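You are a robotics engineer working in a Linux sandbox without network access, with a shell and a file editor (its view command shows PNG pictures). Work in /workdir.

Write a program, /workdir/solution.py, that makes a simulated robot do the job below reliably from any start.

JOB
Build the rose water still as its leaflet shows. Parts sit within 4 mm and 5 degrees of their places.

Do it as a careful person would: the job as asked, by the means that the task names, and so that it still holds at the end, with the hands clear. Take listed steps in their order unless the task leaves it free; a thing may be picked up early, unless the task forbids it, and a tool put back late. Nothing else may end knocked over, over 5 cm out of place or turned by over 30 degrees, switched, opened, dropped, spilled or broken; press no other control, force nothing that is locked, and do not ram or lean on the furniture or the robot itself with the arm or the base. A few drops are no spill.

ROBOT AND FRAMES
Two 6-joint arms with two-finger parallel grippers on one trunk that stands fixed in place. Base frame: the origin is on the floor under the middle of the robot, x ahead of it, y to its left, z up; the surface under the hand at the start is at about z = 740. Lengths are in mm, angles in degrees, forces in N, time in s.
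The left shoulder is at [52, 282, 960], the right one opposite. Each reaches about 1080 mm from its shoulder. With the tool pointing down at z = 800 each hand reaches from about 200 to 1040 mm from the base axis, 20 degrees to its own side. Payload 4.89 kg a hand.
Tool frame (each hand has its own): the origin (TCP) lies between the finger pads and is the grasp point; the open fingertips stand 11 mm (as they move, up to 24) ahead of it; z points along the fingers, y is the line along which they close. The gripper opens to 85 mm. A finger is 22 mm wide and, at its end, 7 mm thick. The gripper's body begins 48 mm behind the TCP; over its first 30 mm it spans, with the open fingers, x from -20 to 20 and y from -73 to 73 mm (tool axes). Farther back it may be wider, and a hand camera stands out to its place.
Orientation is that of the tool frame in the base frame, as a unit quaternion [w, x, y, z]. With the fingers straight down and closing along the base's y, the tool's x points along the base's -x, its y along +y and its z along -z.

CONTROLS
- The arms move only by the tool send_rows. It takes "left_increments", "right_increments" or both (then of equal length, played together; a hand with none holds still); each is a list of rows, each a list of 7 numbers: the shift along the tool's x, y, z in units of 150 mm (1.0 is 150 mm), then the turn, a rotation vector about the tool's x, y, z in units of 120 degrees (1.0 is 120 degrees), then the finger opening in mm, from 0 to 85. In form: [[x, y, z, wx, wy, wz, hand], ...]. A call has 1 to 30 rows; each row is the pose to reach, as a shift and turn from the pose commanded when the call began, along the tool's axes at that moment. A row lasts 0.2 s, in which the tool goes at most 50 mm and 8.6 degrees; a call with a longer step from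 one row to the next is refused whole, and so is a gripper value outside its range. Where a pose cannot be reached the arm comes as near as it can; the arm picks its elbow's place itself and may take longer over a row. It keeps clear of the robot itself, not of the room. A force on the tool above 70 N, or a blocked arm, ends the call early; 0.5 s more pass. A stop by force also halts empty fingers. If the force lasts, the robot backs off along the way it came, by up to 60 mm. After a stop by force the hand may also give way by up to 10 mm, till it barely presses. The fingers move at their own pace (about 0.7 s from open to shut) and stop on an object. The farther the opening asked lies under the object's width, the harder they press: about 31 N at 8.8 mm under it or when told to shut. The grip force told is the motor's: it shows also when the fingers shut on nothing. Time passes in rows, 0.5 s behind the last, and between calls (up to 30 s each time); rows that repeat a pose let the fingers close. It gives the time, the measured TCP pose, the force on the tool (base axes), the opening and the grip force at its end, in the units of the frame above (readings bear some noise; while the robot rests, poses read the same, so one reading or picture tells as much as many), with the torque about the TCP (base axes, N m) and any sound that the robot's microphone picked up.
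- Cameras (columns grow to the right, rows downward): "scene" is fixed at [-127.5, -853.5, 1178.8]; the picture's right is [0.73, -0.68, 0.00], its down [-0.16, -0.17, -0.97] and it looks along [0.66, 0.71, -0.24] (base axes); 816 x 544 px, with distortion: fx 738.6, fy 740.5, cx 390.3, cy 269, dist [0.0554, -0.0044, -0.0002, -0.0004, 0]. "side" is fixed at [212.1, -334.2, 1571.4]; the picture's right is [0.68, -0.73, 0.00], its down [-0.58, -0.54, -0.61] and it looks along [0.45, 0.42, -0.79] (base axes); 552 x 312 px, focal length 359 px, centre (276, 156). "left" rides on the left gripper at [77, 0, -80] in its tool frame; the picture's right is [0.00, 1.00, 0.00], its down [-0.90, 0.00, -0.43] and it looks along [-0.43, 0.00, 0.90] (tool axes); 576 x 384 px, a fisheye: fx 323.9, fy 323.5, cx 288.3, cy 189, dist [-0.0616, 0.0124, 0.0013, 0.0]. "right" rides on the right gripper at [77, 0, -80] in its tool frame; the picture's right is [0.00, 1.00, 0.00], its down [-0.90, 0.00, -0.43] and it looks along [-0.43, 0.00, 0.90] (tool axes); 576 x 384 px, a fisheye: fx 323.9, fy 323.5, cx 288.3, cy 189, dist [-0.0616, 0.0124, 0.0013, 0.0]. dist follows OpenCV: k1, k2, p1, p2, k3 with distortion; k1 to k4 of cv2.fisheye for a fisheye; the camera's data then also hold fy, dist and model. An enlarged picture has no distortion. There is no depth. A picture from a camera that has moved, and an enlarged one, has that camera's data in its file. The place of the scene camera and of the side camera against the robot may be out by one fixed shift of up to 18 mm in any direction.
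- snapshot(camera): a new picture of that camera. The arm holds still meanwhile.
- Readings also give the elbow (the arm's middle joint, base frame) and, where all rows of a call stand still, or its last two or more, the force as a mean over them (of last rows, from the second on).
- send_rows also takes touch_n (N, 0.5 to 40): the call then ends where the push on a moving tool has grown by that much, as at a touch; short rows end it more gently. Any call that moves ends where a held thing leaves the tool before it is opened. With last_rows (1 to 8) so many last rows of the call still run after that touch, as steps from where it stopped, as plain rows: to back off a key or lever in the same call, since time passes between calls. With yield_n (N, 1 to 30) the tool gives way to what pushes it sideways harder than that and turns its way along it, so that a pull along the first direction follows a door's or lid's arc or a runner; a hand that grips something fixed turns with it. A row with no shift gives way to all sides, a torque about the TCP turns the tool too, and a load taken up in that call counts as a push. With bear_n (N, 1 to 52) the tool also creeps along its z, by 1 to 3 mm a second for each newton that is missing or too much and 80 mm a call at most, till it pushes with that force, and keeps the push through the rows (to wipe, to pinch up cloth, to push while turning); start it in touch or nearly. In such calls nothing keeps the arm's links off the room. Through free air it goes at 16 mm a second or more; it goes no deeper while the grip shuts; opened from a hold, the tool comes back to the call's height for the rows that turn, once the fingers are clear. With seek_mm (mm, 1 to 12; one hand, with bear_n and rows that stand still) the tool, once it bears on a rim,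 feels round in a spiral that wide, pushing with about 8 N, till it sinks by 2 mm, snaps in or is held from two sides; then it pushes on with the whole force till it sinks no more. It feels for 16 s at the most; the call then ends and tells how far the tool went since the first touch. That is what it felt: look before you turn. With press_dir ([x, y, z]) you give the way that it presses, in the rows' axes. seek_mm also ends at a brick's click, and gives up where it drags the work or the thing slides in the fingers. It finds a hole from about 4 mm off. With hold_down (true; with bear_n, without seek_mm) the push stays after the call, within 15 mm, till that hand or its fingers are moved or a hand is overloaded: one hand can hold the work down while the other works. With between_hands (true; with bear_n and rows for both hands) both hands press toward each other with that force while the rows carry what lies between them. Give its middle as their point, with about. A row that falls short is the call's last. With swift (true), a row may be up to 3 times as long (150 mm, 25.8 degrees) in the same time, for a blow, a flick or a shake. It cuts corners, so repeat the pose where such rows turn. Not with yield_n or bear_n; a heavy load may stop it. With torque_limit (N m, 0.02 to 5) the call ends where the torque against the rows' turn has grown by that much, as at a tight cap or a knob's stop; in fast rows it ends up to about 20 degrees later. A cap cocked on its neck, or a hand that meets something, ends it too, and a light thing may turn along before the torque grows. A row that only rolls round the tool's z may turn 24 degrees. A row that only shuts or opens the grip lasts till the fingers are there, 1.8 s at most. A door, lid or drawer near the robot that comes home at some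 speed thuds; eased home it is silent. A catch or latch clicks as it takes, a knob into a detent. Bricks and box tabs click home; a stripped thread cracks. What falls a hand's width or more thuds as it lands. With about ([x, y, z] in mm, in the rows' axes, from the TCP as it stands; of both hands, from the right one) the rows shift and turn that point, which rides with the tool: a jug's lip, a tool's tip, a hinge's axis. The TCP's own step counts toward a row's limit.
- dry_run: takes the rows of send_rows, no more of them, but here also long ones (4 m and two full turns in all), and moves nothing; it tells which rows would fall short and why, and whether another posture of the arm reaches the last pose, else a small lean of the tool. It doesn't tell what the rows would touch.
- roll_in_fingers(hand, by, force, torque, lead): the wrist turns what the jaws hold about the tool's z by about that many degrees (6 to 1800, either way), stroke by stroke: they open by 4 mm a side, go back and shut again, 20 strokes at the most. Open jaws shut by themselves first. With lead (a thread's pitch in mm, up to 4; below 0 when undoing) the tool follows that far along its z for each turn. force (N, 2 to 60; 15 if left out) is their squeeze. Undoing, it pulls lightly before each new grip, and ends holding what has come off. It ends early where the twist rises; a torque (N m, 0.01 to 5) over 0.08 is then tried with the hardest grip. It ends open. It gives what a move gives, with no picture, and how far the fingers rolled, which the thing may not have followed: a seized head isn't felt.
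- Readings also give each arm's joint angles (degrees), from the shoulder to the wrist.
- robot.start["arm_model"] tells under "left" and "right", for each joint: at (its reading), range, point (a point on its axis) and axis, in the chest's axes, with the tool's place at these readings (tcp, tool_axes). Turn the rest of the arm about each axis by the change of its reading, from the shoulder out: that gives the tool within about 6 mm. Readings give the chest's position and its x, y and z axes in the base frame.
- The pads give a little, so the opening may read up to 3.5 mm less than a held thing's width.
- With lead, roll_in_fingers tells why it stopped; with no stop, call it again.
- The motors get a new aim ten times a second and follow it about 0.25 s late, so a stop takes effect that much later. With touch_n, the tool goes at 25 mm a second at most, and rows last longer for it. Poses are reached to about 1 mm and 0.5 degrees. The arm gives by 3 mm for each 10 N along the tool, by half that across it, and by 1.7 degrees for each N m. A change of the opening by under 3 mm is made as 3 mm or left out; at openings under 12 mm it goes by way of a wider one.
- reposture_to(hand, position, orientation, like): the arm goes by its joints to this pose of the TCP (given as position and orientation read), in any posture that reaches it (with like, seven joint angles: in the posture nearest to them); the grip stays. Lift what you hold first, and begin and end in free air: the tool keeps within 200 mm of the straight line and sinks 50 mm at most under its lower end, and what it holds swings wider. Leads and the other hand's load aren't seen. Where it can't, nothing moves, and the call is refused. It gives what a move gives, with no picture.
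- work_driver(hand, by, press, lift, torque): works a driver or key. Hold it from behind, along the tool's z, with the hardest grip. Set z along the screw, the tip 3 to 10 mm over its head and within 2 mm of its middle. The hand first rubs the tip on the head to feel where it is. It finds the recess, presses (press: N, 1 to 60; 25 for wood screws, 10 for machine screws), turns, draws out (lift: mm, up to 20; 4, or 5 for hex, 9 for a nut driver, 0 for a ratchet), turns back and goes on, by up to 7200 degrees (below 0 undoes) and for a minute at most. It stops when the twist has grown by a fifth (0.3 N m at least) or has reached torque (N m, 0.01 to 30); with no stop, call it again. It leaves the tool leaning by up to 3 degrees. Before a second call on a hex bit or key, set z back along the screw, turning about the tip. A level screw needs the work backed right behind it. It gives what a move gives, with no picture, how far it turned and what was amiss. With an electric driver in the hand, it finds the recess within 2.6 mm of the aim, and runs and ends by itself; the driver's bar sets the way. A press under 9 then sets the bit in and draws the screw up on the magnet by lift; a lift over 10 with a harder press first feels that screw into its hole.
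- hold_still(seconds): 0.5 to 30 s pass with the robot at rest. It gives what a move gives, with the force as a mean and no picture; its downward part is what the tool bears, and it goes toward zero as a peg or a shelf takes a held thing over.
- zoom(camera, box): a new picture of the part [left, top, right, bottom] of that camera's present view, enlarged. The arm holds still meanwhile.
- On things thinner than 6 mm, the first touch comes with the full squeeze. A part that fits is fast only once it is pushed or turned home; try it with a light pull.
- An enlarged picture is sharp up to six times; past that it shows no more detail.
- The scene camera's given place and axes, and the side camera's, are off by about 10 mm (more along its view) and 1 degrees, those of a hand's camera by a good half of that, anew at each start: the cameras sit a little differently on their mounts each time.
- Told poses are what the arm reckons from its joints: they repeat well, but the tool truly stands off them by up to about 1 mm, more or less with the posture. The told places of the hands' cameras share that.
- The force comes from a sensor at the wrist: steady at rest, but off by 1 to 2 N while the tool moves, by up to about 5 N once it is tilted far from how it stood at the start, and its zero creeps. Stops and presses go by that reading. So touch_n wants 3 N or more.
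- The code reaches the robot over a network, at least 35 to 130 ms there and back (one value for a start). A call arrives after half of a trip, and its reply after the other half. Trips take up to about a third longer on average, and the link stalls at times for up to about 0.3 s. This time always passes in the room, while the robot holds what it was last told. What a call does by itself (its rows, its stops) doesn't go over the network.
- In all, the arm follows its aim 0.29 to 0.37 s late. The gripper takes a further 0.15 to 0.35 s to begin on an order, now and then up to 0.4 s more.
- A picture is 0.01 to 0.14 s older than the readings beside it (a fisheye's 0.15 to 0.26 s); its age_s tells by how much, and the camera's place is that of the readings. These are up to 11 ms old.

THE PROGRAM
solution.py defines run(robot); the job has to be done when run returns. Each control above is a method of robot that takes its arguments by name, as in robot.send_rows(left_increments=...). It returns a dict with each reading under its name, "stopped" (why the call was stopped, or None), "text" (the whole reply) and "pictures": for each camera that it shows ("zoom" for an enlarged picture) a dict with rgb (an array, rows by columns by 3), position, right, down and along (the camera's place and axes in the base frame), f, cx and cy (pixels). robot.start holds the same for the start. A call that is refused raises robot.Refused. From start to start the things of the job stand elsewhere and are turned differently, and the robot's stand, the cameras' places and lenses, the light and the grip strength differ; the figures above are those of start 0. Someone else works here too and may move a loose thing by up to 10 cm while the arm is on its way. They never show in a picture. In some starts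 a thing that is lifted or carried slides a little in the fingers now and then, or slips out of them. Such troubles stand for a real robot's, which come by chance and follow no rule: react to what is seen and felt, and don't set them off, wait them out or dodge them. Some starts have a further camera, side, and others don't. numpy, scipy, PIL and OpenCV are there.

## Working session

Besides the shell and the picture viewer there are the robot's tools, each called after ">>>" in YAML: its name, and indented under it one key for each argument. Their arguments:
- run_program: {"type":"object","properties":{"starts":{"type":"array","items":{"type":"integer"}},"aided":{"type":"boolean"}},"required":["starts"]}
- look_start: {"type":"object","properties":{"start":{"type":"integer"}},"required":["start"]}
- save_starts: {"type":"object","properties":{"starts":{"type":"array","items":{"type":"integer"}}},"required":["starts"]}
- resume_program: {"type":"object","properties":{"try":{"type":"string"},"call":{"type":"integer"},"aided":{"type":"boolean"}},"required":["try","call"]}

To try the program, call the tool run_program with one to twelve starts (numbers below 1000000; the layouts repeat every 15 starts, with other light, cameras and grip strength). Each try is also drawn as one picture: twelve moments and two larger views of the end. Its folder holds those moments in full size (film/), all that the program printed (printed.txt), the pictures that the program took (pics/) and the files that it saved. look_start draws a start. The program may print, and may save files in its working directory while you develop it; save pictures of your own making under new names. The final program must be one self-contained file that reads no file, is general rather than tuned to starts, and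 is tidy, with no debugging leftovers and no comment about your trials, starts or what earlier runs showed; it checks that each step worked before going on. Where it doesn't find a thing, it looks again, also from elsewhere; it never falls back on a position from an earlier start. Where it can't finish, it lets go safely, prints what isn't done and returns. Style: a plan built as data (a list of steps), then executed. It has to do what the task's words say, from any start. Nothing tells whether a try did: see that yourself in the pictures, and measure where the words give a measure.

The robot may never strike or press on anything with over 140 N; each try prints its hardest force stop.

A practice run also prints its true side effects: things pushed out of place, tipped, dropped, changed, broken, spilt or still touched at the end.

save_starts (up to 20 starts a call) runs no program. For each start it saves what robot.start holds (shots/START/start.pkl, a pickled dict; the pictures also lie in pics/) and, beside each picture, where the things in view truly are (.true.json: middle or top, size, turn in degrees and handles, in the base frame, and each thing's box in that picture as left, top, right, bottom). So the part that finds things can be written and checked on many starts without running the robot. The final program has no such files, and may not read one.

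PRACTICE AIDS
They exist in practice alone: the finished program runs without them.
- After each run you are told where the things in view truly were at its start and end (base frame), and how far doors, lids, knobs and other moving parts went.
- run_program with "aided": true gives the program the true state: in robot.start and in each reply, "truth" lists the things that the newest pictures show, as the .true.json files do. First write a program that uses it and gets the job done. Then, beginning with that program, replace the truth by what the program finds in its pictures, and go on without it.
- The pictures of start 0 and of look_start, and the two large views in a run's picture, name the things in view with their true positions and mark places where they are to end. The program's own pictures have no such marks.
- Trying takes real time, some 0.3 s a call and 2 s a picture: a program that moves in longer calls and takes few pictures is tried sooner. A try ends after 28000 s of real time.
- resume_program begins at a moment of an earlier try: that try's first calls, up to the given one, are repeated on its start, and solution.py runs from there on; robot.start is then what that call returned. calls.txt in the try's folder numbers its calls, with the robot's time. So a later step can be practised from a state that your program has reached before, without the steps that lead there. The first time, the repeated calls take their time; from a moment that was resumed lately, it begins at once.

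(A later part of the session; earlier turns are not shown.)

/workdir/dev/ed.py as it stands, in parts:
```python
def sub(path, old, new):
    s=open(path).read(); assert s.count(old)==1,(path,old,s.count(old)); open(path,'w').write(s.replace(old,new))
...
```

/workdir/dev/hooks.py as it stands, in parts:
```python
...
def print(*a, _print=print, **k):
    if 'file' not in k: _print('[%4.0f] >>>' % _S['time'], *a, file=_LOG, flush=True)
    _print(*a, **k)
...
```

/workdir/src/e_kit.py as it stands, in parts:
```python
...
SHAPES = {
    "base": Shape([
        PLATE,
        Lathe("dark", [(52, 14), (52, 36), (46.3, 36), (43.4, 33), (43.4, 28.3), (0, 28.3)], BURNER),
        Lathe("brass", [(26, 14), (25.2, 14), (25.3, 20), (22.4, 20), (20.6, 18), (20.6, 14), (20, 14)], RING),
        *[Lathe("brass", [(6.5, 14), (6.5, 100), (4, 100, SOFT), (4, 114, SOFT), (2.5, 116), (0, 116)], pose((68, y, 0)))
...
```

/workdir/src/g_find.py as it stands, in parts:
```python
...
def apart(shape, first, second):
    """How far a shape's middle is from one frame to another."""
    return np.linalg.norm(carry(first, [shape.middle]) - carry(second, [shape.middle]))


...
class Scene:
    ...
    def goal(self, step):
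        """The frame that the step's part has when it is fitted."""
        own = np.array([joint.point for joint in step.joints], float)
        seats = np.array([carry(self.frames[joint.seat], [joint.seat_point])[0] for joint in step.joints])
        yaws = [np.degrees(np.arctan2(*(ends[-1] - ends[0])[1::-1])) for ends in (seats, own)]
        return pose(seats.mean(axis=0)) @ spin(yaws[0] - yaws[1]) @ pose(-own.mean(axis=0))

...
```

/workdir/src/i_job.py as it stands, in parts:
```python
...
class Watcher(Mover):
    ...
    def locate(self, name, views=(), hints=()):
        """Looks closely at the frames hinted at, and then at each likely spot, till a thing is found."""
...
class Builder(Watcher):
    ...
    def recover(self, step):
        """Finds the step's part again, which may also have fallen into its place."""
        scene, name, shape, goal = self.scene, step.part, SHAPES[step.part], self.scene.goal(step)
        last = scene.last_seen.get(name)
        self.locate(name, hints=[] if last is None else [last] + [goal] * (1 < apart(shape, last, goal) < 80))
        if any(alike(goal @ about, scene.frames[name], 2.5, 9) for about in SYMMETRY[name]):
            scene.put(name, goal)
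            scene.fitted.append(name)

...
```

```bash
cd /workdir && cat src/h_plan.py dev/hooks.py dev/build.sh dev/sumr.sh dev/ed.py
```

```text
# ---------------------------------------------------------------------------------------------------- planning

HOVERS = np.array([100.0, 75.0, 50.0])
BEST_ROOM = 25.0
# The degrees that a plan keeps from the joints' limits, so that it still works when a part slides a little.
PLAY = 7.0
RELAY_COST = 3.0
# The frames in which the swan neck can be passed from hand to hand.
MEETINGS = np.array([pose((x, 0, TABLE + 280)) @ spin(yaw) @ pose(rotation=turn([roll, 0, 0]))
                     for x in (580, 680) for yaw in (90, -90) for roll in range(0, 360, 15)])

Load = namedtuple("Load", "name frame origin")
Option = namedtuple("Option", "cost arm grip turn")
Handover = namedtuple("Handover", "arm grip frame")
Move = namedtuple("Move", "cost pick handovers stopover")


def downward(x, y, z, yaw=0, lean=0):
    """A tool pose with the fingers down, leaning away from the camera's side."""
    return pose((x, y, z), turn(yaw * UP) @ turn([0, 180 - lean, 0]))


def backed(tool, distance):
    return tool @ pose(np.multiply.outer(distance, -UP))


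def aside(arm, tool):
    """The way out of a handover: back along the fingers, then to the arm's own side."""
    back = backed(tool, HOVERS[-1])
    return [back, shifted(back, (0, 120 * arm.linkage.side, 0))]


def reaching(grip):
    return min(grip.width + 18, 85)


def releasing(grip):
    return min(grip.width + 11, 85)


class Space:
    """Measures how much room an arm has among the things on the table and in front of the wall behind the leaflet."""

    def __init__(self, scene, without=None):
        self.table, self.placed, self.doubt = scene.table, scene.placed(without), scene.doubt
        self.wall = scene.frames["leaflet"][0, 3] + 95 if "leaflet" in scene.frames else np.inf
        points = [carry(frame, shape.points) for shape, frame in self.placed]
        self.tree = cKDTree(np.vstack(points + [scene.clutter, -UP]))

    def room_of(self, centres, radii):
        """The least gap between a set of balls and what stands about, for each of a stack of such sets."""
        radii = np.broadcast_to(radii, centres.shape[:-1])
        gaps = np.minimum(centres[..., 2] - self.table, self.wall - centres[..., 0]) - radii
        for size in (radii < 10), (radii >= 10):
            low = size & (centres[..., 2] - radii < self.tree.maxes[2] + BEST_ROOM)
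            if low.any():
                far = self.tree.query(centres[low], distance_upper_bound=radii[low].max() + BEST_ROOM)[0]
                gaps[low] = np.minimum(gaps[low], far - radii[low])
        return np.minimum(gaps.min(axis=-1), BEST_ROOM)

    def hand_room(self, tools, opening):
        balls = hand_balls(round(opening))
        return self.room_of(carry(tools, balls[:, :3]), balls[:, 3])

    def arm_room(self, arm, tools):
        elbow, outer, knuckle, centre = np.swapaxes(arm.linkage.solve(tools)[2], 0, 1)
        forearm = [outer + share * (elbow - outer) for share in np.linspace(0, 0.8, 7)]
        wrist = [(outer + knuckle) / 2, knuckle, (knuckle + centre) / 2]
        return self.room_of(np.stack(forearm + wrist, axis=1), LINK_RADIUS)

    def load_room(self, name, frames):
        points = SHAPES[name].points
        return self.room_of(carry(frames, points[::len(points) // 400 + 1]), 0.0)

    def room(self, arm, tools):
        """The room that an arm has at each of some poses, with the hand as it is now and with what it holds."""
        room = np.minimum(self.hand_room(tools, arm.opening), self.arm_room(arm, tools))
        return np.minimum(room, self.load_room(arm.load.name, tools @ arm.load.frame)) if arm.load else room

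    def lift(self, name, frame):
        """How far a part has to rise from a frame to be clear of what it stands in."""
        heights = np.arange(10.0, 130.0, 4.0)
        clear = self.load_room(name, shifted(frame, heights[:, None] * UP)) > 14
        return heights[np.argmax(clear)] if clear.any() else heights[-1]

    def unseen(self, point, tools):
        """From which of the poses the hand's camera cannot see a point."""
        eyes, hidden = carry(tools, [CAMERA])[:, 0], np.zeros(len(tools), bool)
        for shape, frame in self.placed:
            hidden |= shape.hides(carry(inverse(frame), eyes), carry(inverse(frame), [point])[0])
        return hidden

    def strain(self, arm, path, opening, least_play):
        """What it costs an arm to make each of some short moves. The path holds a stack of poses for each stage."""
        stages, count = np.shape(path)[:2]
        angles, play, _ = arm.linkage.solve(np.concatenate(path))
        angles, play = angles.reshape(stages, count, -1), play.reshape(stages, count).min(axis=0)
        across, tilt = -arm.linkage.side * path[0][:, 1, 3], angle_between(path[0][:, :3, 2], -UP)
        able = (play > least_play) & (np.ptp(angles, axis=0).max(axis=1) < 70) & (across < 330) & (tilt < 96)
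        costs = (2 * ramp(play, 22, 0) ** 2 + (tilt / 45) ** 2 + 1.5 * ramp(across, -100, 330) ** 2 +
                 np.abs(angles[0, :, 5]) / 400 + self.doubt * np.random.random(count))
        if able.any():
            tools = np.concatenate(np.array(path)[:, able])
            hand, links = (room.reshape(stages, -1).min(axis=0)
                           for room in (self.hand_room(tools, opening), self.arm_room(arm, tools)))
            costs[able] += 3 * ramp(hand, 16, 0) ** 2 + 3 * ramp(links, BEST_ROOM, 0)
            able[able] = np.minimum(hand, links) > 1.5
        return np.where(able, costs, np.inf)

    def options(self, arms, name, frame, grips, opening, least_play=PLAY):
        """For each arm and grip, the best way to hold a part in a frame, among its turns that look the same."""
        rise, found = (self.lift(name, frame) + 5) * UP, []
        for arm, grip in itertools.product(arms, grips):
            tools = frame @ SYMMETRY[name] @ grip.tool
            path = [tools, backed(tools, HOVERS[-1] / 2), backed(tools, HOVERS[-1]), shifted(tools, rise)]
            costs = grip.cost + self.strain(arm, path, opening(grip), least_play)
            if np.isfinite(costs).any():
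                costs += self.unseen(carry(tools[0], [15 * UP])[0], path[2])
            found.append(Option(costs.min(), arm, grip, SYMMETRY[name][np.argmin(costs)]))
        return found

    def meeting_costs(self, arm, grip):
        """What it costs to hold a part with a grip in each of the meetings, with the arm all on its own side."""
        tools, balls = MEETINGS @ grip.tool, np.array([(0, 0, 0, 14), *WRIST_BALLS])
        hand = arm.linkage.side * carry(tools, balls[:, :3])[..., 1] - balls[:, 3]
        links = arm.linkage.side * arm.linkage.solve(tools)[2][..., 1] - LINK_RADIUS
        own, costs = np.hstack([hand, links]).min(axis=1) > 8, np.full(len(tools), np.inf)
        if own.any():
            costs[own] = self.strain(arm, [tools[own], *aside(arm, tools[own])], reaching(grip), PLAY) / 2
        return costs

    def route(self, arm, goal):
        """Closely spaced poses that take the hand to a goal with room to spare, or None."""
        ends, ways = np.array([arm.aim, goal]), [[]]
        inward = unit((arm.linkage.root - ends[:, :3, 3]) * [1, 1, 0])
        for height in np.arange(ends[:, 2, 3].max(), self.table + 420, 35):
            rise = (height - ends[:, 2, 3])[:, None] * UP
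            for pull in (0, 70, 160, 280):
                first, last = shifted(ends, np.minimum(rise, 70))
                over = list(shifted(ends, rise + pull * inward))
                ways += [over, [first, *over, last]]
        for yaw in (0, 90, -90):
            first, last = shifted(ends, 60 * (UP + inward))
            ways.append([first, downward(560, 250 * arm.linkage.side, self.table + 340, yaw), last])
        ways = [np.array([arm.aim, *way, goal]) for way in ways]
        ways.sort(key=lambda stops: np.linalg.norm(np.diff(stops[:, :3, 3], axis=0), axis=1).sum())
        end_room = self.room(arm, ends)
        for wanted, stops, long_way in itertools.product((20, 8), ways, (False, True)):
            tools = np.concatenate([sweep(stops[i], stops[i + 1], long_way=long_way and i == len(stops) // 2 - 1)
                                    for i in range(len(stops) - 1)])
            if arm.linkage.follows(np.concatenate([ends[:1], tools])):
                from_ends = np.linalg.norm(tools[:, None, :3, 3] - ends[:, :3, 3], axis=2)
                needed = np.minimum((end_room - 1 + 0.2 * from_ends).min(axis=1), wanted)
                if all(np.all(self.room(arm, tools[some]) >= needed[some]) for some in (np.s_[2::5], np.s_[:])):
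                    return tools
        return None


def resting_places(scene, name):
    """Frames in which a part can be put down: in the midst of the kit, where there is most room."""
    kit = np.array([frame[:2, 3] for thing, frame in {**scene.frames, **scene.laid_out}.items() if thing != "leaflet"])
    spots = np.stack(np.meshgrid(*np.linspace(kit.min(axis=0), kit.max(axis=0), 30).T), axis=-1).reshape(-1, 2)
    gaps = np.minimum(cKDTree(Space(scene, name).tree.data[:, :2]).query(spots)[0], 140)
    spots = spots[np.argsort(0.1 * np.abs(spots - (600, 0)).sum(axis=1) - gaps)]
    spots = spots[[0, np.argmax(np.linalg.norm(spots - spots[0], axis=1) > 150)]]
    rests = ([] if name in STANDS else [LAID_OUT[name]]) + FALLEN[name][:1]
    return [pose([*spot, scene.table]) @ spin(yaw) @ pose(-carry(rest.frame, [SHAPES[name].middle])[0] * [1, 1, 0]) @
            rest.frame for rest in rests for spot in spots for yaw in rest.yaws[::3]]


def cheapest(choices):
    return min(choices, key=lambda choice: choice.cost)


def direct_move(picks, places):
    return cheapest(Move(pick.cost + place.cost, pick, [], None) for pick, place in zip(picks, places))


def move_by_handover(space, picks, places):
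    """The best move in which the hands may pass the part to and fro."""
    meeting = np.array([space.meeting_costs(pick.arm, pick.grip) for pick in picks])
    left = np.array([pick.arm.hand == "left" for pick in picks])
    to_go, handovers = np.array([place.cost for place in places]), [[] for _ in picks]
    for givers in left, ~left, left:
        offers = np.where(givers[:, None], np.inf, meeting + to_go[:, None])
        totals = meeting + offers.min(axis=0) + RELAY_COST
        for giver in np.flatnonzero(givers & (totals.min(axis=1) < to_go)):
            where = np.argmin(totals[giver])
            taker = np.argmin(offers[:, where])
            to_go[giver] = totals[giver, where]
            handovers[giver] = [Handover(picks[taker].arm, picks[taker].grip, MEETINGS[where]), *handovers[taker]]
    return cheapest(Move(pick.cost + rest, pick, ways, None) for pick, rest, ways in zip(picks, to_go, handovers))


def plan_move(scene, arms, name, goal):
    """The best way to take a part to its goal: directly, from hand to hand, or by way of a stopover on the table."""
    space, grips = Space(scene, name), GRIPS[name]
    picks = space.options(arms, name, scene.frames[name], grips, reaching)
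    places = space.options(arms, name, goal, grips, releasing)
    moves = [direct_move(picks, places)]
    if moves[0].cost > cheapest(picks).cost + cheapest(places).cost + RELAY_COST + 1:
        if name == "neck":
            return move_by_handover(space, picks, places)
        for frame in resting_places(scene, name):
            between = space.options(arms, name, frame, grips, reaching)
            first, second = direct_move(picks, between), direct_move(between, places)
            moves.append(Move(first.cost + second.cost + RELAY_COST, first.pick, [], frame))
    return cheapest(moves)


# ======================================================================== development hooks (not in the final file)
import pickle as _pk, time as _tm, traceback as _tb, os as _os, sys as _sys, resource as _rs
_S = dict(job=None, truth={}, n=0, t0=_tm.time(), time=0.0, press=None)
np.set_printoptions(suppress=True, precision=1, linewidth=200)
_LOG = open('log.txt', 'w'); _PKL = open('log.pkl', 'wb')
def _dump(r): _pk.dump(r, _PKL); _PKL.flush()
def _say(*a): print('[%4.0f]' % _S['time'], *a, flush=True, file=_LOG)
def print(*a, _print=print, **k):
    if 'file' not in k: _print('[%4.0f] >>>' % _S['time'], *a, file=_LOG, flush=True)
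    _print(*a, **k)
class _Robot:
    def __init__(s, r): s.r = r; s.start = r.start; s.Refused = r.Refused; s.take(r.start); s.calls = 0
    def take(s, d):
        _S['time'] = d.get('time', _S['time'])
        if d.get('truth'): _S['raw'] = {**_S.get('raw', {}), **{t['name']: t for t in d['truth']}}
    def __getattr__(s, k):
        f = getattr(s.r, k)
        def g(**kw):
            d = f(**kw); s.take(d); s.calls += 1
            if d.get('stopped') and ('touch_n' not in kw or 'left the' in d['stopped']): _say('   STOPPED', k, d['stopped'][:90], 'call', s.calls)
            if d.get('sound') or d.get('sounds'): _say('   SOUND', d.get('sound') or d.get('sounds'))
            return d
        return g
def _true(name): return _S.get('raw', {}).get({v: k for k, v in TRUE_NAMES.items()}.get(name))
def _err(name, frame):
    t = _true(name)
    return 'err %s' % (carry(frame, [SHAPES[name].middle])[0] - t['centre']) if t else ''
def _tilt(f): return angle_between(f[:3, 2], UP)
def _name(shape): return next((k for k, v in SHAPES.items() if v is shape), '?')
def _rgb(view): return cv2.imdecode(view._rec['pic']['jpg'], 1)
def _draw(view, things, others):
    im = _rgb(view)
    for shape, frame in things:
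        P, T = view.outline(shape, frame, [p for p in list(things) + list(others) if p[0] is not shape])
        for u in view.project(P): cv2.circle(im, tuple(np.round(u * 16).astype(int)), 14, (0, 255, 0), -1, cv2.LINE_AA, 4)
    return im
def _recs(views): return [dict(v._rec, mount=v.arm.mount) for v in views]
def best_fit(shape, frame, views, others, spreads, pivot=None, riders=(), _orig=best_fit):
    fits = []
    global fit
    f0 = fit
    def spy(*a, **k): fits.append(f0(*a, **k)); return fits[-1]
    fit = spy
    try: found = _orig(shape, frame, views, others, spreads, pivot, riders)
    finally: fit = f0
    name = _name(shape); _S['n'] += 1; mid = [shape.middle]; who = _sys._getframe(1).f_code.co_name
    ch = found.frame @ inverse(frame)
    _say('   fit%03d %-11s %-6s sup %s n%d d%s a%.1f %s tilt %.0f' % (_S['n'], who, name[:6], '/'.join('%.2f%s' % (f.support, '*' * (f is found)) for f in fits), found.count,
         (carry(found.frame, mid) - carry(frame, mid))[0], np.linalg.norm(turn_vector(ch[:3, :3])), _err(name, found.frame), _tilt(found.frame)))
    cv2.imwrite('fit%03d_%s.jpg' % (_S['n'], name), np.hstack([_draw(v, [(shape, found.frame)] + [(s, ch @ f) for s, f in riders], others) for v in views])[..., ::-1])
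    if who == 'inspect' and _S.get('dumped') is views: return found
    _S['dumped'] = views
    _dump(dict(n=_S['n'], who=who, name=name, frame=frame, views=_recs(views), others=[(_name(s), f) for s, f in others], spreads=spreads, pivot=pivot,
               riders=[(_name(s), f) for s, f in riders], found=tuple(found), truth=_true(name)))
    return found
def _vinit(self, picture, arm, load=None, _orig=View.__init__):
    _orig(self, picture, arm, load)
    pic = {k: v for k, v in picture.items() if k != 'rgb'}; pic['jpg'] = cv2.imencode('.png', np.asarray(picture['rgb']))[1]
    self._rec = dict(pic=pic, tool=arm.tool, width=arm.width, hand=arm.hand, load=tuple(load) if load else None)
View.__init__ = _vinit
def _wrap(cls, name, before=None, after=None):
    f = getattr(cls, name)
    def g(self, *a, **k):
        if before: before(self, *a, **k)
        r = f(self, *a, **k)
        if after: after(self, r, *a, **k)
        return r
    setattr(cls, name, g)
def _finds(s, finds, ev, names):
    if len(names) == 1 and names[0] != 'leaflet' and s.frames:
        _S['n'] += 1; _dump(dict(n=_S['n'], who='finds', name=names[0], views=_recs(ev.views), scene=copy.deepcopy(s.__dict__), area=(ev.spots[0, 0], ev.spots[-1, -1] + 1), truth=_true(names[0])))
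        _say('   finds%03d' % _S['n'], names[0], len(ev.views), 'views', ' '.join('%.2f@%d,%d/%d' % (f.quality, *carry(f.frame, [SHAPES[f.name].middle])[0, :2], _tilt(f.frame)) for f in finds[:5]), 'truth', *[(_true(names[0]) or {}).get(k) for k in ('centre', 'tilt')])
_wrap(Scene, 'finds', None, _finds)
_wrap(Scene, 'map_clutter', None, lambda s, r, views: _dump(dict(who='survey', views=_recs(views), scene=copy.deepcopy(s.__dict__), truth=_S.get('raw'))))
def _take(j, n, o): _say('PICK', n, o.arm.hand, 'cost %.1f' % o.cost, 'tilt %.0f' % angle_between((j.scene.frames[n] @ o.turn @ o.grip.tool)[:3, 2], -UP), 'call', j.robot.calls, 'real %.0f' % (_tm.time() - _S['t0']))
_wrap(Builder, 'pick', _take, lambda j, r, n, o: _say('   held width %.1f force' % o.arm.width, o.arm.force))
_wrap(Builder, 'hand_over', lambda j, g, h: _say('HANDOVER call', j.robot.calls), lambda j, r, g, h: _say('   handed width %.1f' % h.arm.width, h.arm.force))
_wrap(Builder, 'put_down', lambda j, a, f: _say('PUT DOWN call', j.robot.calls))
_wrap(Builder, 'lower', None, lambda j, r, arm, *a: _say('   lower: %.1f above, force' % r, arm.force, 'call', j.robot.calls))
_wrap(Builder, 'push_home', None, lambda j, r, arm, n, short: _say('   PUSHED', n, '%.1f -> %.1f' % (short, r)))
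def _play(a, r, tools, rest, **k):
    _S['played'] = a.reading['text']
    if _S['press'] is not None: _S['press'].append('%.1f:%.0f(%.0f)' % (a.tool[2, 3] - _S['floor'], a.force[2], np.hypot(*a.force[:2])))
_wrap(Arm, 'play', None, _play)
_wrap(Arm, 'press', lambda a, h, f: _S.update(press=[], floor=h), lambda a, r, *x: (_say('   press', *_S['press'][::2]), _S.update(press=None)))
def _send(a, r, tools):
    if not r and not a.reading['stopped']:
        e = inverse(tools[-1]) @ a.tool
        _say('   SHORT', a.hand, 'rows', len(tools), e[:3, 3], turn_vector(e[:3, :3]), 'at', a.tool[:3, 3], 'joints', a.reading[a.hand + '_joint angles'], 'model', a.linkage.solve(tools[-1:])[0][0], 'call', a.robot.calls, '|', _S['played'][-300:].replace('\n', ' '))
_wrap(Arm, 'send', None, _send)
_wrap(Watcher, 'locate', lambda j, n, *a, **k: _say('LOCATE', n, 'call', j.robot.calls), lambda j, r, n, *a, **k: _say('   LOCATED', n, _err(n, j.scene.frames[n]), 'tilt %.0f' % _tilt(j.scene.frames[n]), 'z %.0f' % (carry(j.scene.frames[n], SHAPES[n].points)[:, 2].min() - j.scene.table), 'true tilt', (_true(n) or {}).get('tilt')))
_wrap(Watcher, 'survey', None, lambda j, r: _say('surveyed: table %.1f missing' % j.scene.table, [n for n in LAID_OUT if n not in j.scene.frames], 'clutter', len(j.scene.clutter), _os.getcwd()))
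def run(robot, _orig=run):
    try: _orig(_Robot(robot))
    except Exception: _tb.print_exc(); print(_tb.format_exc())
    _say('end real %.0f cpu %.0f mem %.0f' % (_tm.time() - _S['t0'], _tm.process_time(), _rs.getrusage(_rs.RUSAGE_SELF).ru_maxrss / 1024))
#!/bin/bash
# usage: build.sh [final | extra hook files...]
cd /workdir
cat src/*.py > solution.py
if [ "$1" != final ]; then (echo; cat dev/truth.py dev/hooks.py "$@") >> solution.py; fi
python3 -c "import ast;ast.parse(open('solution.py').read())" && wc -l solution.py
#!/bin/bash
# usage: sumr.sh run pattern width
cd /workdir; for d in $(ls -d runs/$1_start* | sort -t t -k3 -n); do echo "== ${d#*start}"; grep -E "${2:->>>|STOPPED|SOUND|SHORT|Trace}" $d/log.txt | cut -c1-${3:-150} | uniq -f2 | head -${4:-14}; done
def sub(path, old, new):
    s=open(path).read(); assert s.count(old)==1,(path,old,s.count(old)); open(path,'w').write(s.replace(old,new))
def span(path, start, end, new):
    s=open(path).read(); assert s.count(start)==1,(path,start,s.count(start)); a=s.index(start); b=s.index(end,a) if end else len(s); open(path,'w').write(s[:a]+new+s[b:])
```

```bash
cd /workdir && cat runs/014_start14/log.txt | cut -c1-190; cat dev/truth.py; ls runs/014_start14 | head -20
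```

```text
[  80] surveyed: table 739.7 missing [] clutter 6432 /workdir/runs/014_start14
[  80] PICK boiler left cost 0.3 tilt 15 call 42 real 111
[ 119]    fit001 sight_part  boiler sup 0.48*/0.48 n307 d[1.1 0.3 0. ] a0.0 err [ 1.4 -0.   0.2] tilt 0
[ 128]    fit002 sight_part  boiler sup 0.42*/0.41 n289 d[0.  0.2 0. ] a0.0 err [1.4 0.2 0.2] tilt 0
[ 133]    held width 56.8 force [-1.2  0.3 -2.5]
[ 141]    fit003 sight_load  boiler sup 0.75*/0.75/0.75 n276 d[-1.2  1.1  0.8] a0.5 err [0.9 0.2 1.7] tilt 1
[ 141]    fit004 sight_seats base   sup 0.49*/0.50 n306 d[1.  0.4 0. ] a0.4 err [ 0.8 -0.   0.7] tilt 0
[ 148]    lower: 1.9 above, force [-0.4  0.1  0. ] call 59
[ 157]    press 1.9:3(1) 1.6:8(1) 1.0:15(1) 1.0:1(0)
[ 164]    fit005 sight_fitted boiler sup 0.83*/0.84 n287 d[ 0.3 -0.   1.6] a0.1 err [ 0.3 -0.6  0.7] tilt 0
[ 164] PICK flask left cost 0.4 tilt 15 call 70 real 177
[ 172]    fit006 sight_part  flask  sup 0.55*/0.54 n269 d[ 1.1 -0.6  0. ] a0.0 err [ 0.6 -1.2  0.2] tilt 0
[ 181]    fit007 sight_part  flask  sup 0.52*/0.52 n271 d[ 0.8 -0.1  0. ] a0.0 err [ 1.4 -1.3  0.2] tilt 0
[ 186]    held width 20.8 force [-1.4  0.6 -0.1]
[ 201]    fit008 sight_load  flask  sup 0.55/0.59*/0.59 n224 d[-0.8  0.3  1.7] a0.5 err [ 0.7 -0.6  0.8] tilt 1
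[ 201]    fit009 sight_seats base   sup 0.45*/0.45 n302 d[0.6 0.4 0. ] a0.5 err [1.5 0.4 0.7] tilt 0
[ 208]    lower: 1.5 above, force [-0.4  0.1  1.2] call 89
[ 215]    fit010 sight_fitted flask  sup 0.52*/0.49 n219 d[ 0.2 -0.2  0.9] a0.2 err [ 1.3 -0.7  0. ] tilt 0
[ 215] PICK column left cost 0.3 tilt 15 call 93 real 228
[ 223]    fit011 sight_part  column sup 0.49*/0.49 n224 d[1.1 0.2 0. ] a0.0 err [ 1.2 -0.2 -0.3] tilt 0
[ 232]    fit012 sight_part  column sup 0.46*/0.40 n217 d[1.1 0.7 0. ] a0.0 err [ 2.3  0.5 -0.3] tilt 0
[ 236]    held width 56.8 force [-0.7  0.3 -0.8]
[ 245]    fit013 sight_load  column sup 0.65*/0.67/0.67 n212 d[-0.4  0.5  1.4] a0.1 err [0.1 0.2 1.1] tilt 0
[ 245]    fit014 sight_seats base   sup 0.41*/0.41 n660 d[ 0.1 -0.2  0. ] a0.4 err [1.5 0.3 0.7] tilt 0
[ 251]    lower: 1.4 above, force [-0.4  0.5  0.9] call 109
[ 258]    fit015 sight_fitted column sup 0.62*/0.63 n215 d[ 0.1 -0.2  1.3] a0.2 err [ 0.7 -0.8  1. ] tilt 0
[ 258] PICK funnel left cost 1.0 tilt 15 call 113 real 268
[ 266]    fit016 sight_part  funnel sup 0.59*/0.59 n125 d[ 1.9 -0.6  0. ] a0.0 err [ 1.9 -0.8 -0.3] tilt 0
[ 275]    fit017 sight_part  funnel sup 0.45*/0.45 n134 d[ 0.5 -0.3  0. ] a0.0 err [ 2.4 -1.1 -0.3] tilt 0
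[ 279]    held width 33.6 force [-0.6  1.3 -0.2]
[ 286]    fit018 sight_load  funnel sup 0.66/0.72*/0.72 n119 d[-1.3  0.5  1.2] a0.2 err [ 0.  -0.3  1.5] tilt 0
[ 286]    fit019 sight_seats base   sup 0.40*/0.40 n402 d[-0.7  0.2 -0. ] a0.4 err [0.8 0.4 0.7] tilt 0
[ 293]    lower: 1.2 above, force [-0.3  0.5  1.8] call 128
[ 300]    fit020 sight_fitted funnel sup 0.72/0.76* n125 d[-0.3 -0.2  1.8] a0.1 err [-0.1  0.4  1.5] tilt 0
[ 300] PICK basket left cost 0.3 tilt 15 call 132 real 306
[ 307]    fit021 sight_part  basket sup 0.60*/0.60 n179 d[0.5 0.2 0. ] a0.0 err [ 1.  -0.2 -0.3] tilt 0
[ 316]    fit022 sight_part  basket sup 0.60*/0.60 n157 d[0.4 0.2 0. ] a0.0 err [ 1.4  0.  -0.3] tilt 0
[ 320]    held width 14.0 force [-1.   0.5 -0.1]
[ 329]    fit023 sight_load  basket sup 0.79*/0.80/0.80 n140 d[-0.1  0.1  0.9] a0.1 err [0.3 0.  0.3] tilt 0
[ 329]    fit024 sight_seats base   sup 0.50*/0.50 n841 d[ 0.5 -0.2  0. ] a0.3 err [1.3 0.2 0.7] tilt 0
[ 338]    lower: 0.9 above, force [-0.6  1.2  2.4] call 148
[ 345]    fit025 sight_fitted basket sup 0.73/0.76* n106 d[-0.3 -0.3  1.6] a0.1 err [0.  0.1 1.3] tilt 0
[ 345] PICK dome left cost 0.3 tilt 15 call 152 real 346
[ 352]    fit026 sight_part  dome   sup 0.64*/0.64 n157 d[1.1 0.1 0. ] a0.0 err [ 1.5 -0.2 -0.3] tilt 0
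[ 361]    fit027 sight_part  dome   sup 0.47*/0.47 n164 d[ 0.4 -0.1  0. ] a0.0 err [ 1.8 -0.3 -0.3] tilt 0
[ 366]    held width 22.8 force [-0.5  0.2 -1.4]
[ 374]    fit028 sight_load  dome   sup 0.71*/0.71/0.72 n137 d[-0.2  0.2  0.8] a0.2 err [0.6 0.  1.4] tilt 0
[ 374]    fit029 sight_seats base   sup 0.48*/0.48 n667 d[-0.  -0.2  0. ] a0.3 err [ 1.3 -0.   0.7] tilt 0
[ 383]    lower: 1.1 above, force [-0.4  0.4  1.6] call 168
[ 390]    fit030 sight_fitted dome   sup 0.72*/0.72 n151 d[0.3 0.1 1. ] a0.1 err [0.2 0.2 0.7] tilt 0
[ 390] PICK shelf right cost 1.0 tilt 30 call 172 real 392
[ 406]    fit031 sight_part  shelf  sup 0.81*/0.82 n148 d[ 0.3  0.5 -0. ] a0.0 err [-0.   0.1 -0.3] tilt 0
[ 415]    fit032 sight_part  shelf  sup 0.72*/0.72 n148 d[ 0.1  0.3 -0. ] a0.0 err [ 0.   0.4 -0.3] tilt 0
[ 420]    held width 54.0 force [-0.7 -1.3 -2.5]
[ 431]    fit033 sight_load  shelf  sup 0.76*/0.76/0.77 n136 d[ 0.4 -0.1 -0.4] a0.2 err [-0.3 -0.  -1.1] tilt 0
[ 431]    fit034 sight_seats base   sup 0.51*/0.52 n913 d[-1.   0.7 -0. ] a0.3 err [0.3 0.7 0.7] tilt 0
[ 438]    lower: -0.6 above, force [-1.3 -1.5  0.4] call 192
[ 446]    fit035 sight_fitted shelf  sup 0.69*/0.70 n136 d[ 0.1 -0.4 -0.4] a0.0 err [-0.4  0.5 -0.7] tilt 0
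[ 446] PICK cup right cost 0.8 tilt 30 call 196 real 440
[ 454]    fit036 sight_part  cup    sup 0.83*/0.83 n175 d[0.1 1.1 0. ] a0.0 err [-0.5  0.4 -0.3] tilt 0
[ 463]    fit037 sight_part  cup    sup 0.82*/0.83 n175 d[-0.3  0.2 -0. ] a0.0 err [-0.9  0.6 -0.3] tilt 0
[ 468]    held width 56.8 force [-0.6 -1.5 -2.6]
[ 477]    fit038 sight_load  cup    sup 0.83*/0.83/0.83 n170 d[0.3 0.3 0.2] a0.1 err [-0.7  0.4 -0.6] tilt 0
[ 477]    fit039 sight_seats base   sup 0.60*/0.56 n224 d[-0.7  0.2 -0. ] a0.1 err [-0.4  0.9  0.7] tilt 0
[ 483]    lower: -0.5 above, force [-1.4 -0.8  0.5] call 212
[ 490]    fit040 sight_fitted cup    sup 0.86*/0.86 n156 d[-0.3 -0.5 -0.4] a0.1 err [-0.4  0.5 -0.4] tilt 0
[ 490] PICK coil right cost 0.8 tilt 30 call 216 real 483
[ 498]    fit041 sight_part  coil   sup 0.76*/0.76 n105 d[0.2 1.  0. ] a0.0 err [-0.2  0.3 -0.3] tilt 0
[ 507]    fit042 sight_part  coil   sup 0.79*/0.79 n100 d[-0.2 -0.   0. ] a0.0 err [-0.4  0.3 -0.3] tilt 0
[ 512]    held width 22.8 force [-0.3 -0.7 -2.4]
[ 519]    fit043 sight_load  coil   sup 0.71*/0.71/0.71 n100 d[ 0.5  0.3 -0.8] a0.7 err [-0.8  1.  -0.4] tilt 1
[ 519]    fit044 sight_seats base   sup 0.56*/0.56 n316 d[-0.1 -0.2 -0. ] a0.1 err [-0.6  0.7  0.7] tilt 0
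[ 526]    lower: 15.0 above, force [-0.3  0.1  0.3] call 231
[ 538]    press 15.0:2(1) 15.0:8(2) 14.9:15(1) 11.6:16(1) 8.9:17(1)
[ 584]    press 14.4:2(1) 14.3:8(1) 14.2:14(1) 14.1:20(1) 7.6:17(1) 6.6:22(1) 4.9:24(2) 4.9:30(2) 4.8:36(3) 4.8:41(3) 4.7:47(3) 4.8:52(1)
[ 590]    PUSHED coil 9.0 -> 1.4
[ 592]    fit045 sight_fitted coil   sup 0.75*/0.77 n91 d[-0.5 -0.4 -0.2] a0.2 err [-0.7  0.2 -0.5] tilt 0
[ 592] PICK neck left cost 2.5 tilt 30 call 275 real 737
[ 611]    fit046 sight_part  neck   sup 0.58*/0.59 n194 d[-0.4  1.6  0. ] a0.3 err [ 0.3  0.6 -0.3] tilt 0
[ 620]    fit047 sight_part  neck   sup 0.44*/0.39 n182 d[0.6 0.3 0. ] a0.6 err [ 0.9  0.9 -0.3] tilt 0
[ 625]    held width 12.0 force [-0.7 -0.3 -1.4]
[ 625] HANDOVER call 289
[ 637]    fit048 sight_load  neck   sup 0.49/0.53*/0.53 n184 d[0.1 1.7 1.8] a0.6 err [0.6 0.7 1.2] tilt 15
[ 662]    handed width 12.0 [-2.6  0.9 -0.3]
[ 673]    fit049 sight_load  neck   sup 0.64*/0.61/0.60 n173 d[-0. -0. -0.] a0.6 err [-0.9  0.4  0.8] tilt 0
[ 673]    fit050 sight_seats base   sup 0.45*/0.45 n848 d[ 0.4 -0.  -0. ] a0.4 err [-0.1  0.7  0.7] tilt 0
[ 681]    lower: 0.5 above, force [-0.6  0.   0.3] call 310
[ 688]    fit051 sight_fitted neck   sup 0.64*/0.64 n189 d[-0.  -0.1  0.1] a0.1 err [-1.  -0.  -0.2] tilt 0
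[ 688] PICK thermometer right cost 1.7 tilt 31 call 314 real 835
[ 699]    fit052 sight_part  thermo sup 0.62*/0.60 n138 d[0.6 0.6 0. ] a1.8 err [-0.5 -0.4 -0.4] tilt 71
[ 708]    fit053 sight_part  thermo sup 0.58*/0.58 n148 d[-0.   0.3  0. ] a0.2 err [-0.5 -0.1 -0.4] tilt 71
[ 713]    held width 32.0 force [ 0.3  0.  -1.8]
[ 724]    fit054 sight_load  thermo sup 0.55*/0.56/0.58 n133 d[-0.6 -0.  -0.3] a0.1 err [-0.4  0.7 -0.9] tilt 0
[ 724]    fit055 sight_seats base   sup 0.58*/0.59 n556 d[-0.1 -0.1 -0. ] a0.1 err [-0.2  0.6  0.7] tilt 0
[ 732]    lower: -0.4 above, force [-1.1 -0.1  0.2] call 330
[ 739]    fit056 sight_fitted thermo sup 0.77*/0.77 n108 d[0.1 0.1 0. ] a0.1 err [-0.5  0.6 -0.3] tilt 0
[ 744] >>> The still is built.
[ 744] end real 896 cpu 63 mem 276
TRUE_NAMES={'still base':'base','boiler':'boiler','column':'column','petal basket':'basket','dome':'dome','flask':'flask','funnel':'funnel','cooler shelf':'shelf','cooler cup':'cup','cooling coil':'coil','thermometer':'thermometer','swan neck':'neck','shelf rest':'shelf rest','neck block':'neck block','coil block':'coil block','still leaflet':'leaflet'}
def true_frames(things):
    out={}
    for t in things:
        n=TRUE_NAMES.get(t['name'])
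        if not n: continue
        R=turn(t['yaw']*UP); c=np.array(t['centre'],float)
        if n=='thermometer':
            R=R@turn([t['tilt'],0,0]); out[n]=pose(c-R@[0,0,26],R)
        elif n=='neck': out[n]=pose(c-[0,0,8],R)
        else: out[n]=pose([c[0],c[1],t['foot_top_z'][0]],R)
    return out
calls.txt
film
film.png
fit001_boiler.jpg
fit002_boiler.jpg
fit003_boiler.jpg
fit004_base.jpg
fit005_boiler.jpg
fit006_flask.jpg
fit007_flask.jpg
fit008_flask.jpg
fit009_base.jpg
fit010_flask.jpg
fit011_column.jpg
fit012_column.jpg
fit013_column.jpg
fit014_base.jpg
fit015_column.jpg
fit016_funnel.jpg
fit017_funnel.jpg
```

```bash
cd /workdir && python3 - <<'E'
exec(open('dev/ed.py').read())
sub('src/i_job.py','''        scene, name, shape, goal = self.scene, step.part, SHAPES[step.part], self.scene.goal(step)
        last = scene.last_seen.get(name)
        self.locate(name, hints=[] if last is None else [last] + [goal] * (1 < apart(shape, last, goal) < 80))
''','''        scene, name, goal = self.scene, step.part, self.scene.goal(step)
        hints = [scene.last_seen[name]] if name in scene.last_seen else []
        if hints and 1 < apart(SHAPES[name], hints[0], goal) < 80:
            hints.append(goal)
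        self.locate(name, hints=hints)
''')
sub('dev/hooks.py',"except Exception: _tb.print_exc(); print(_tb.format_exc())","except Exception: print(_tb.format_exc()[-700:])")
E
dev/build.sh
```

```text
1937 solution.py
```

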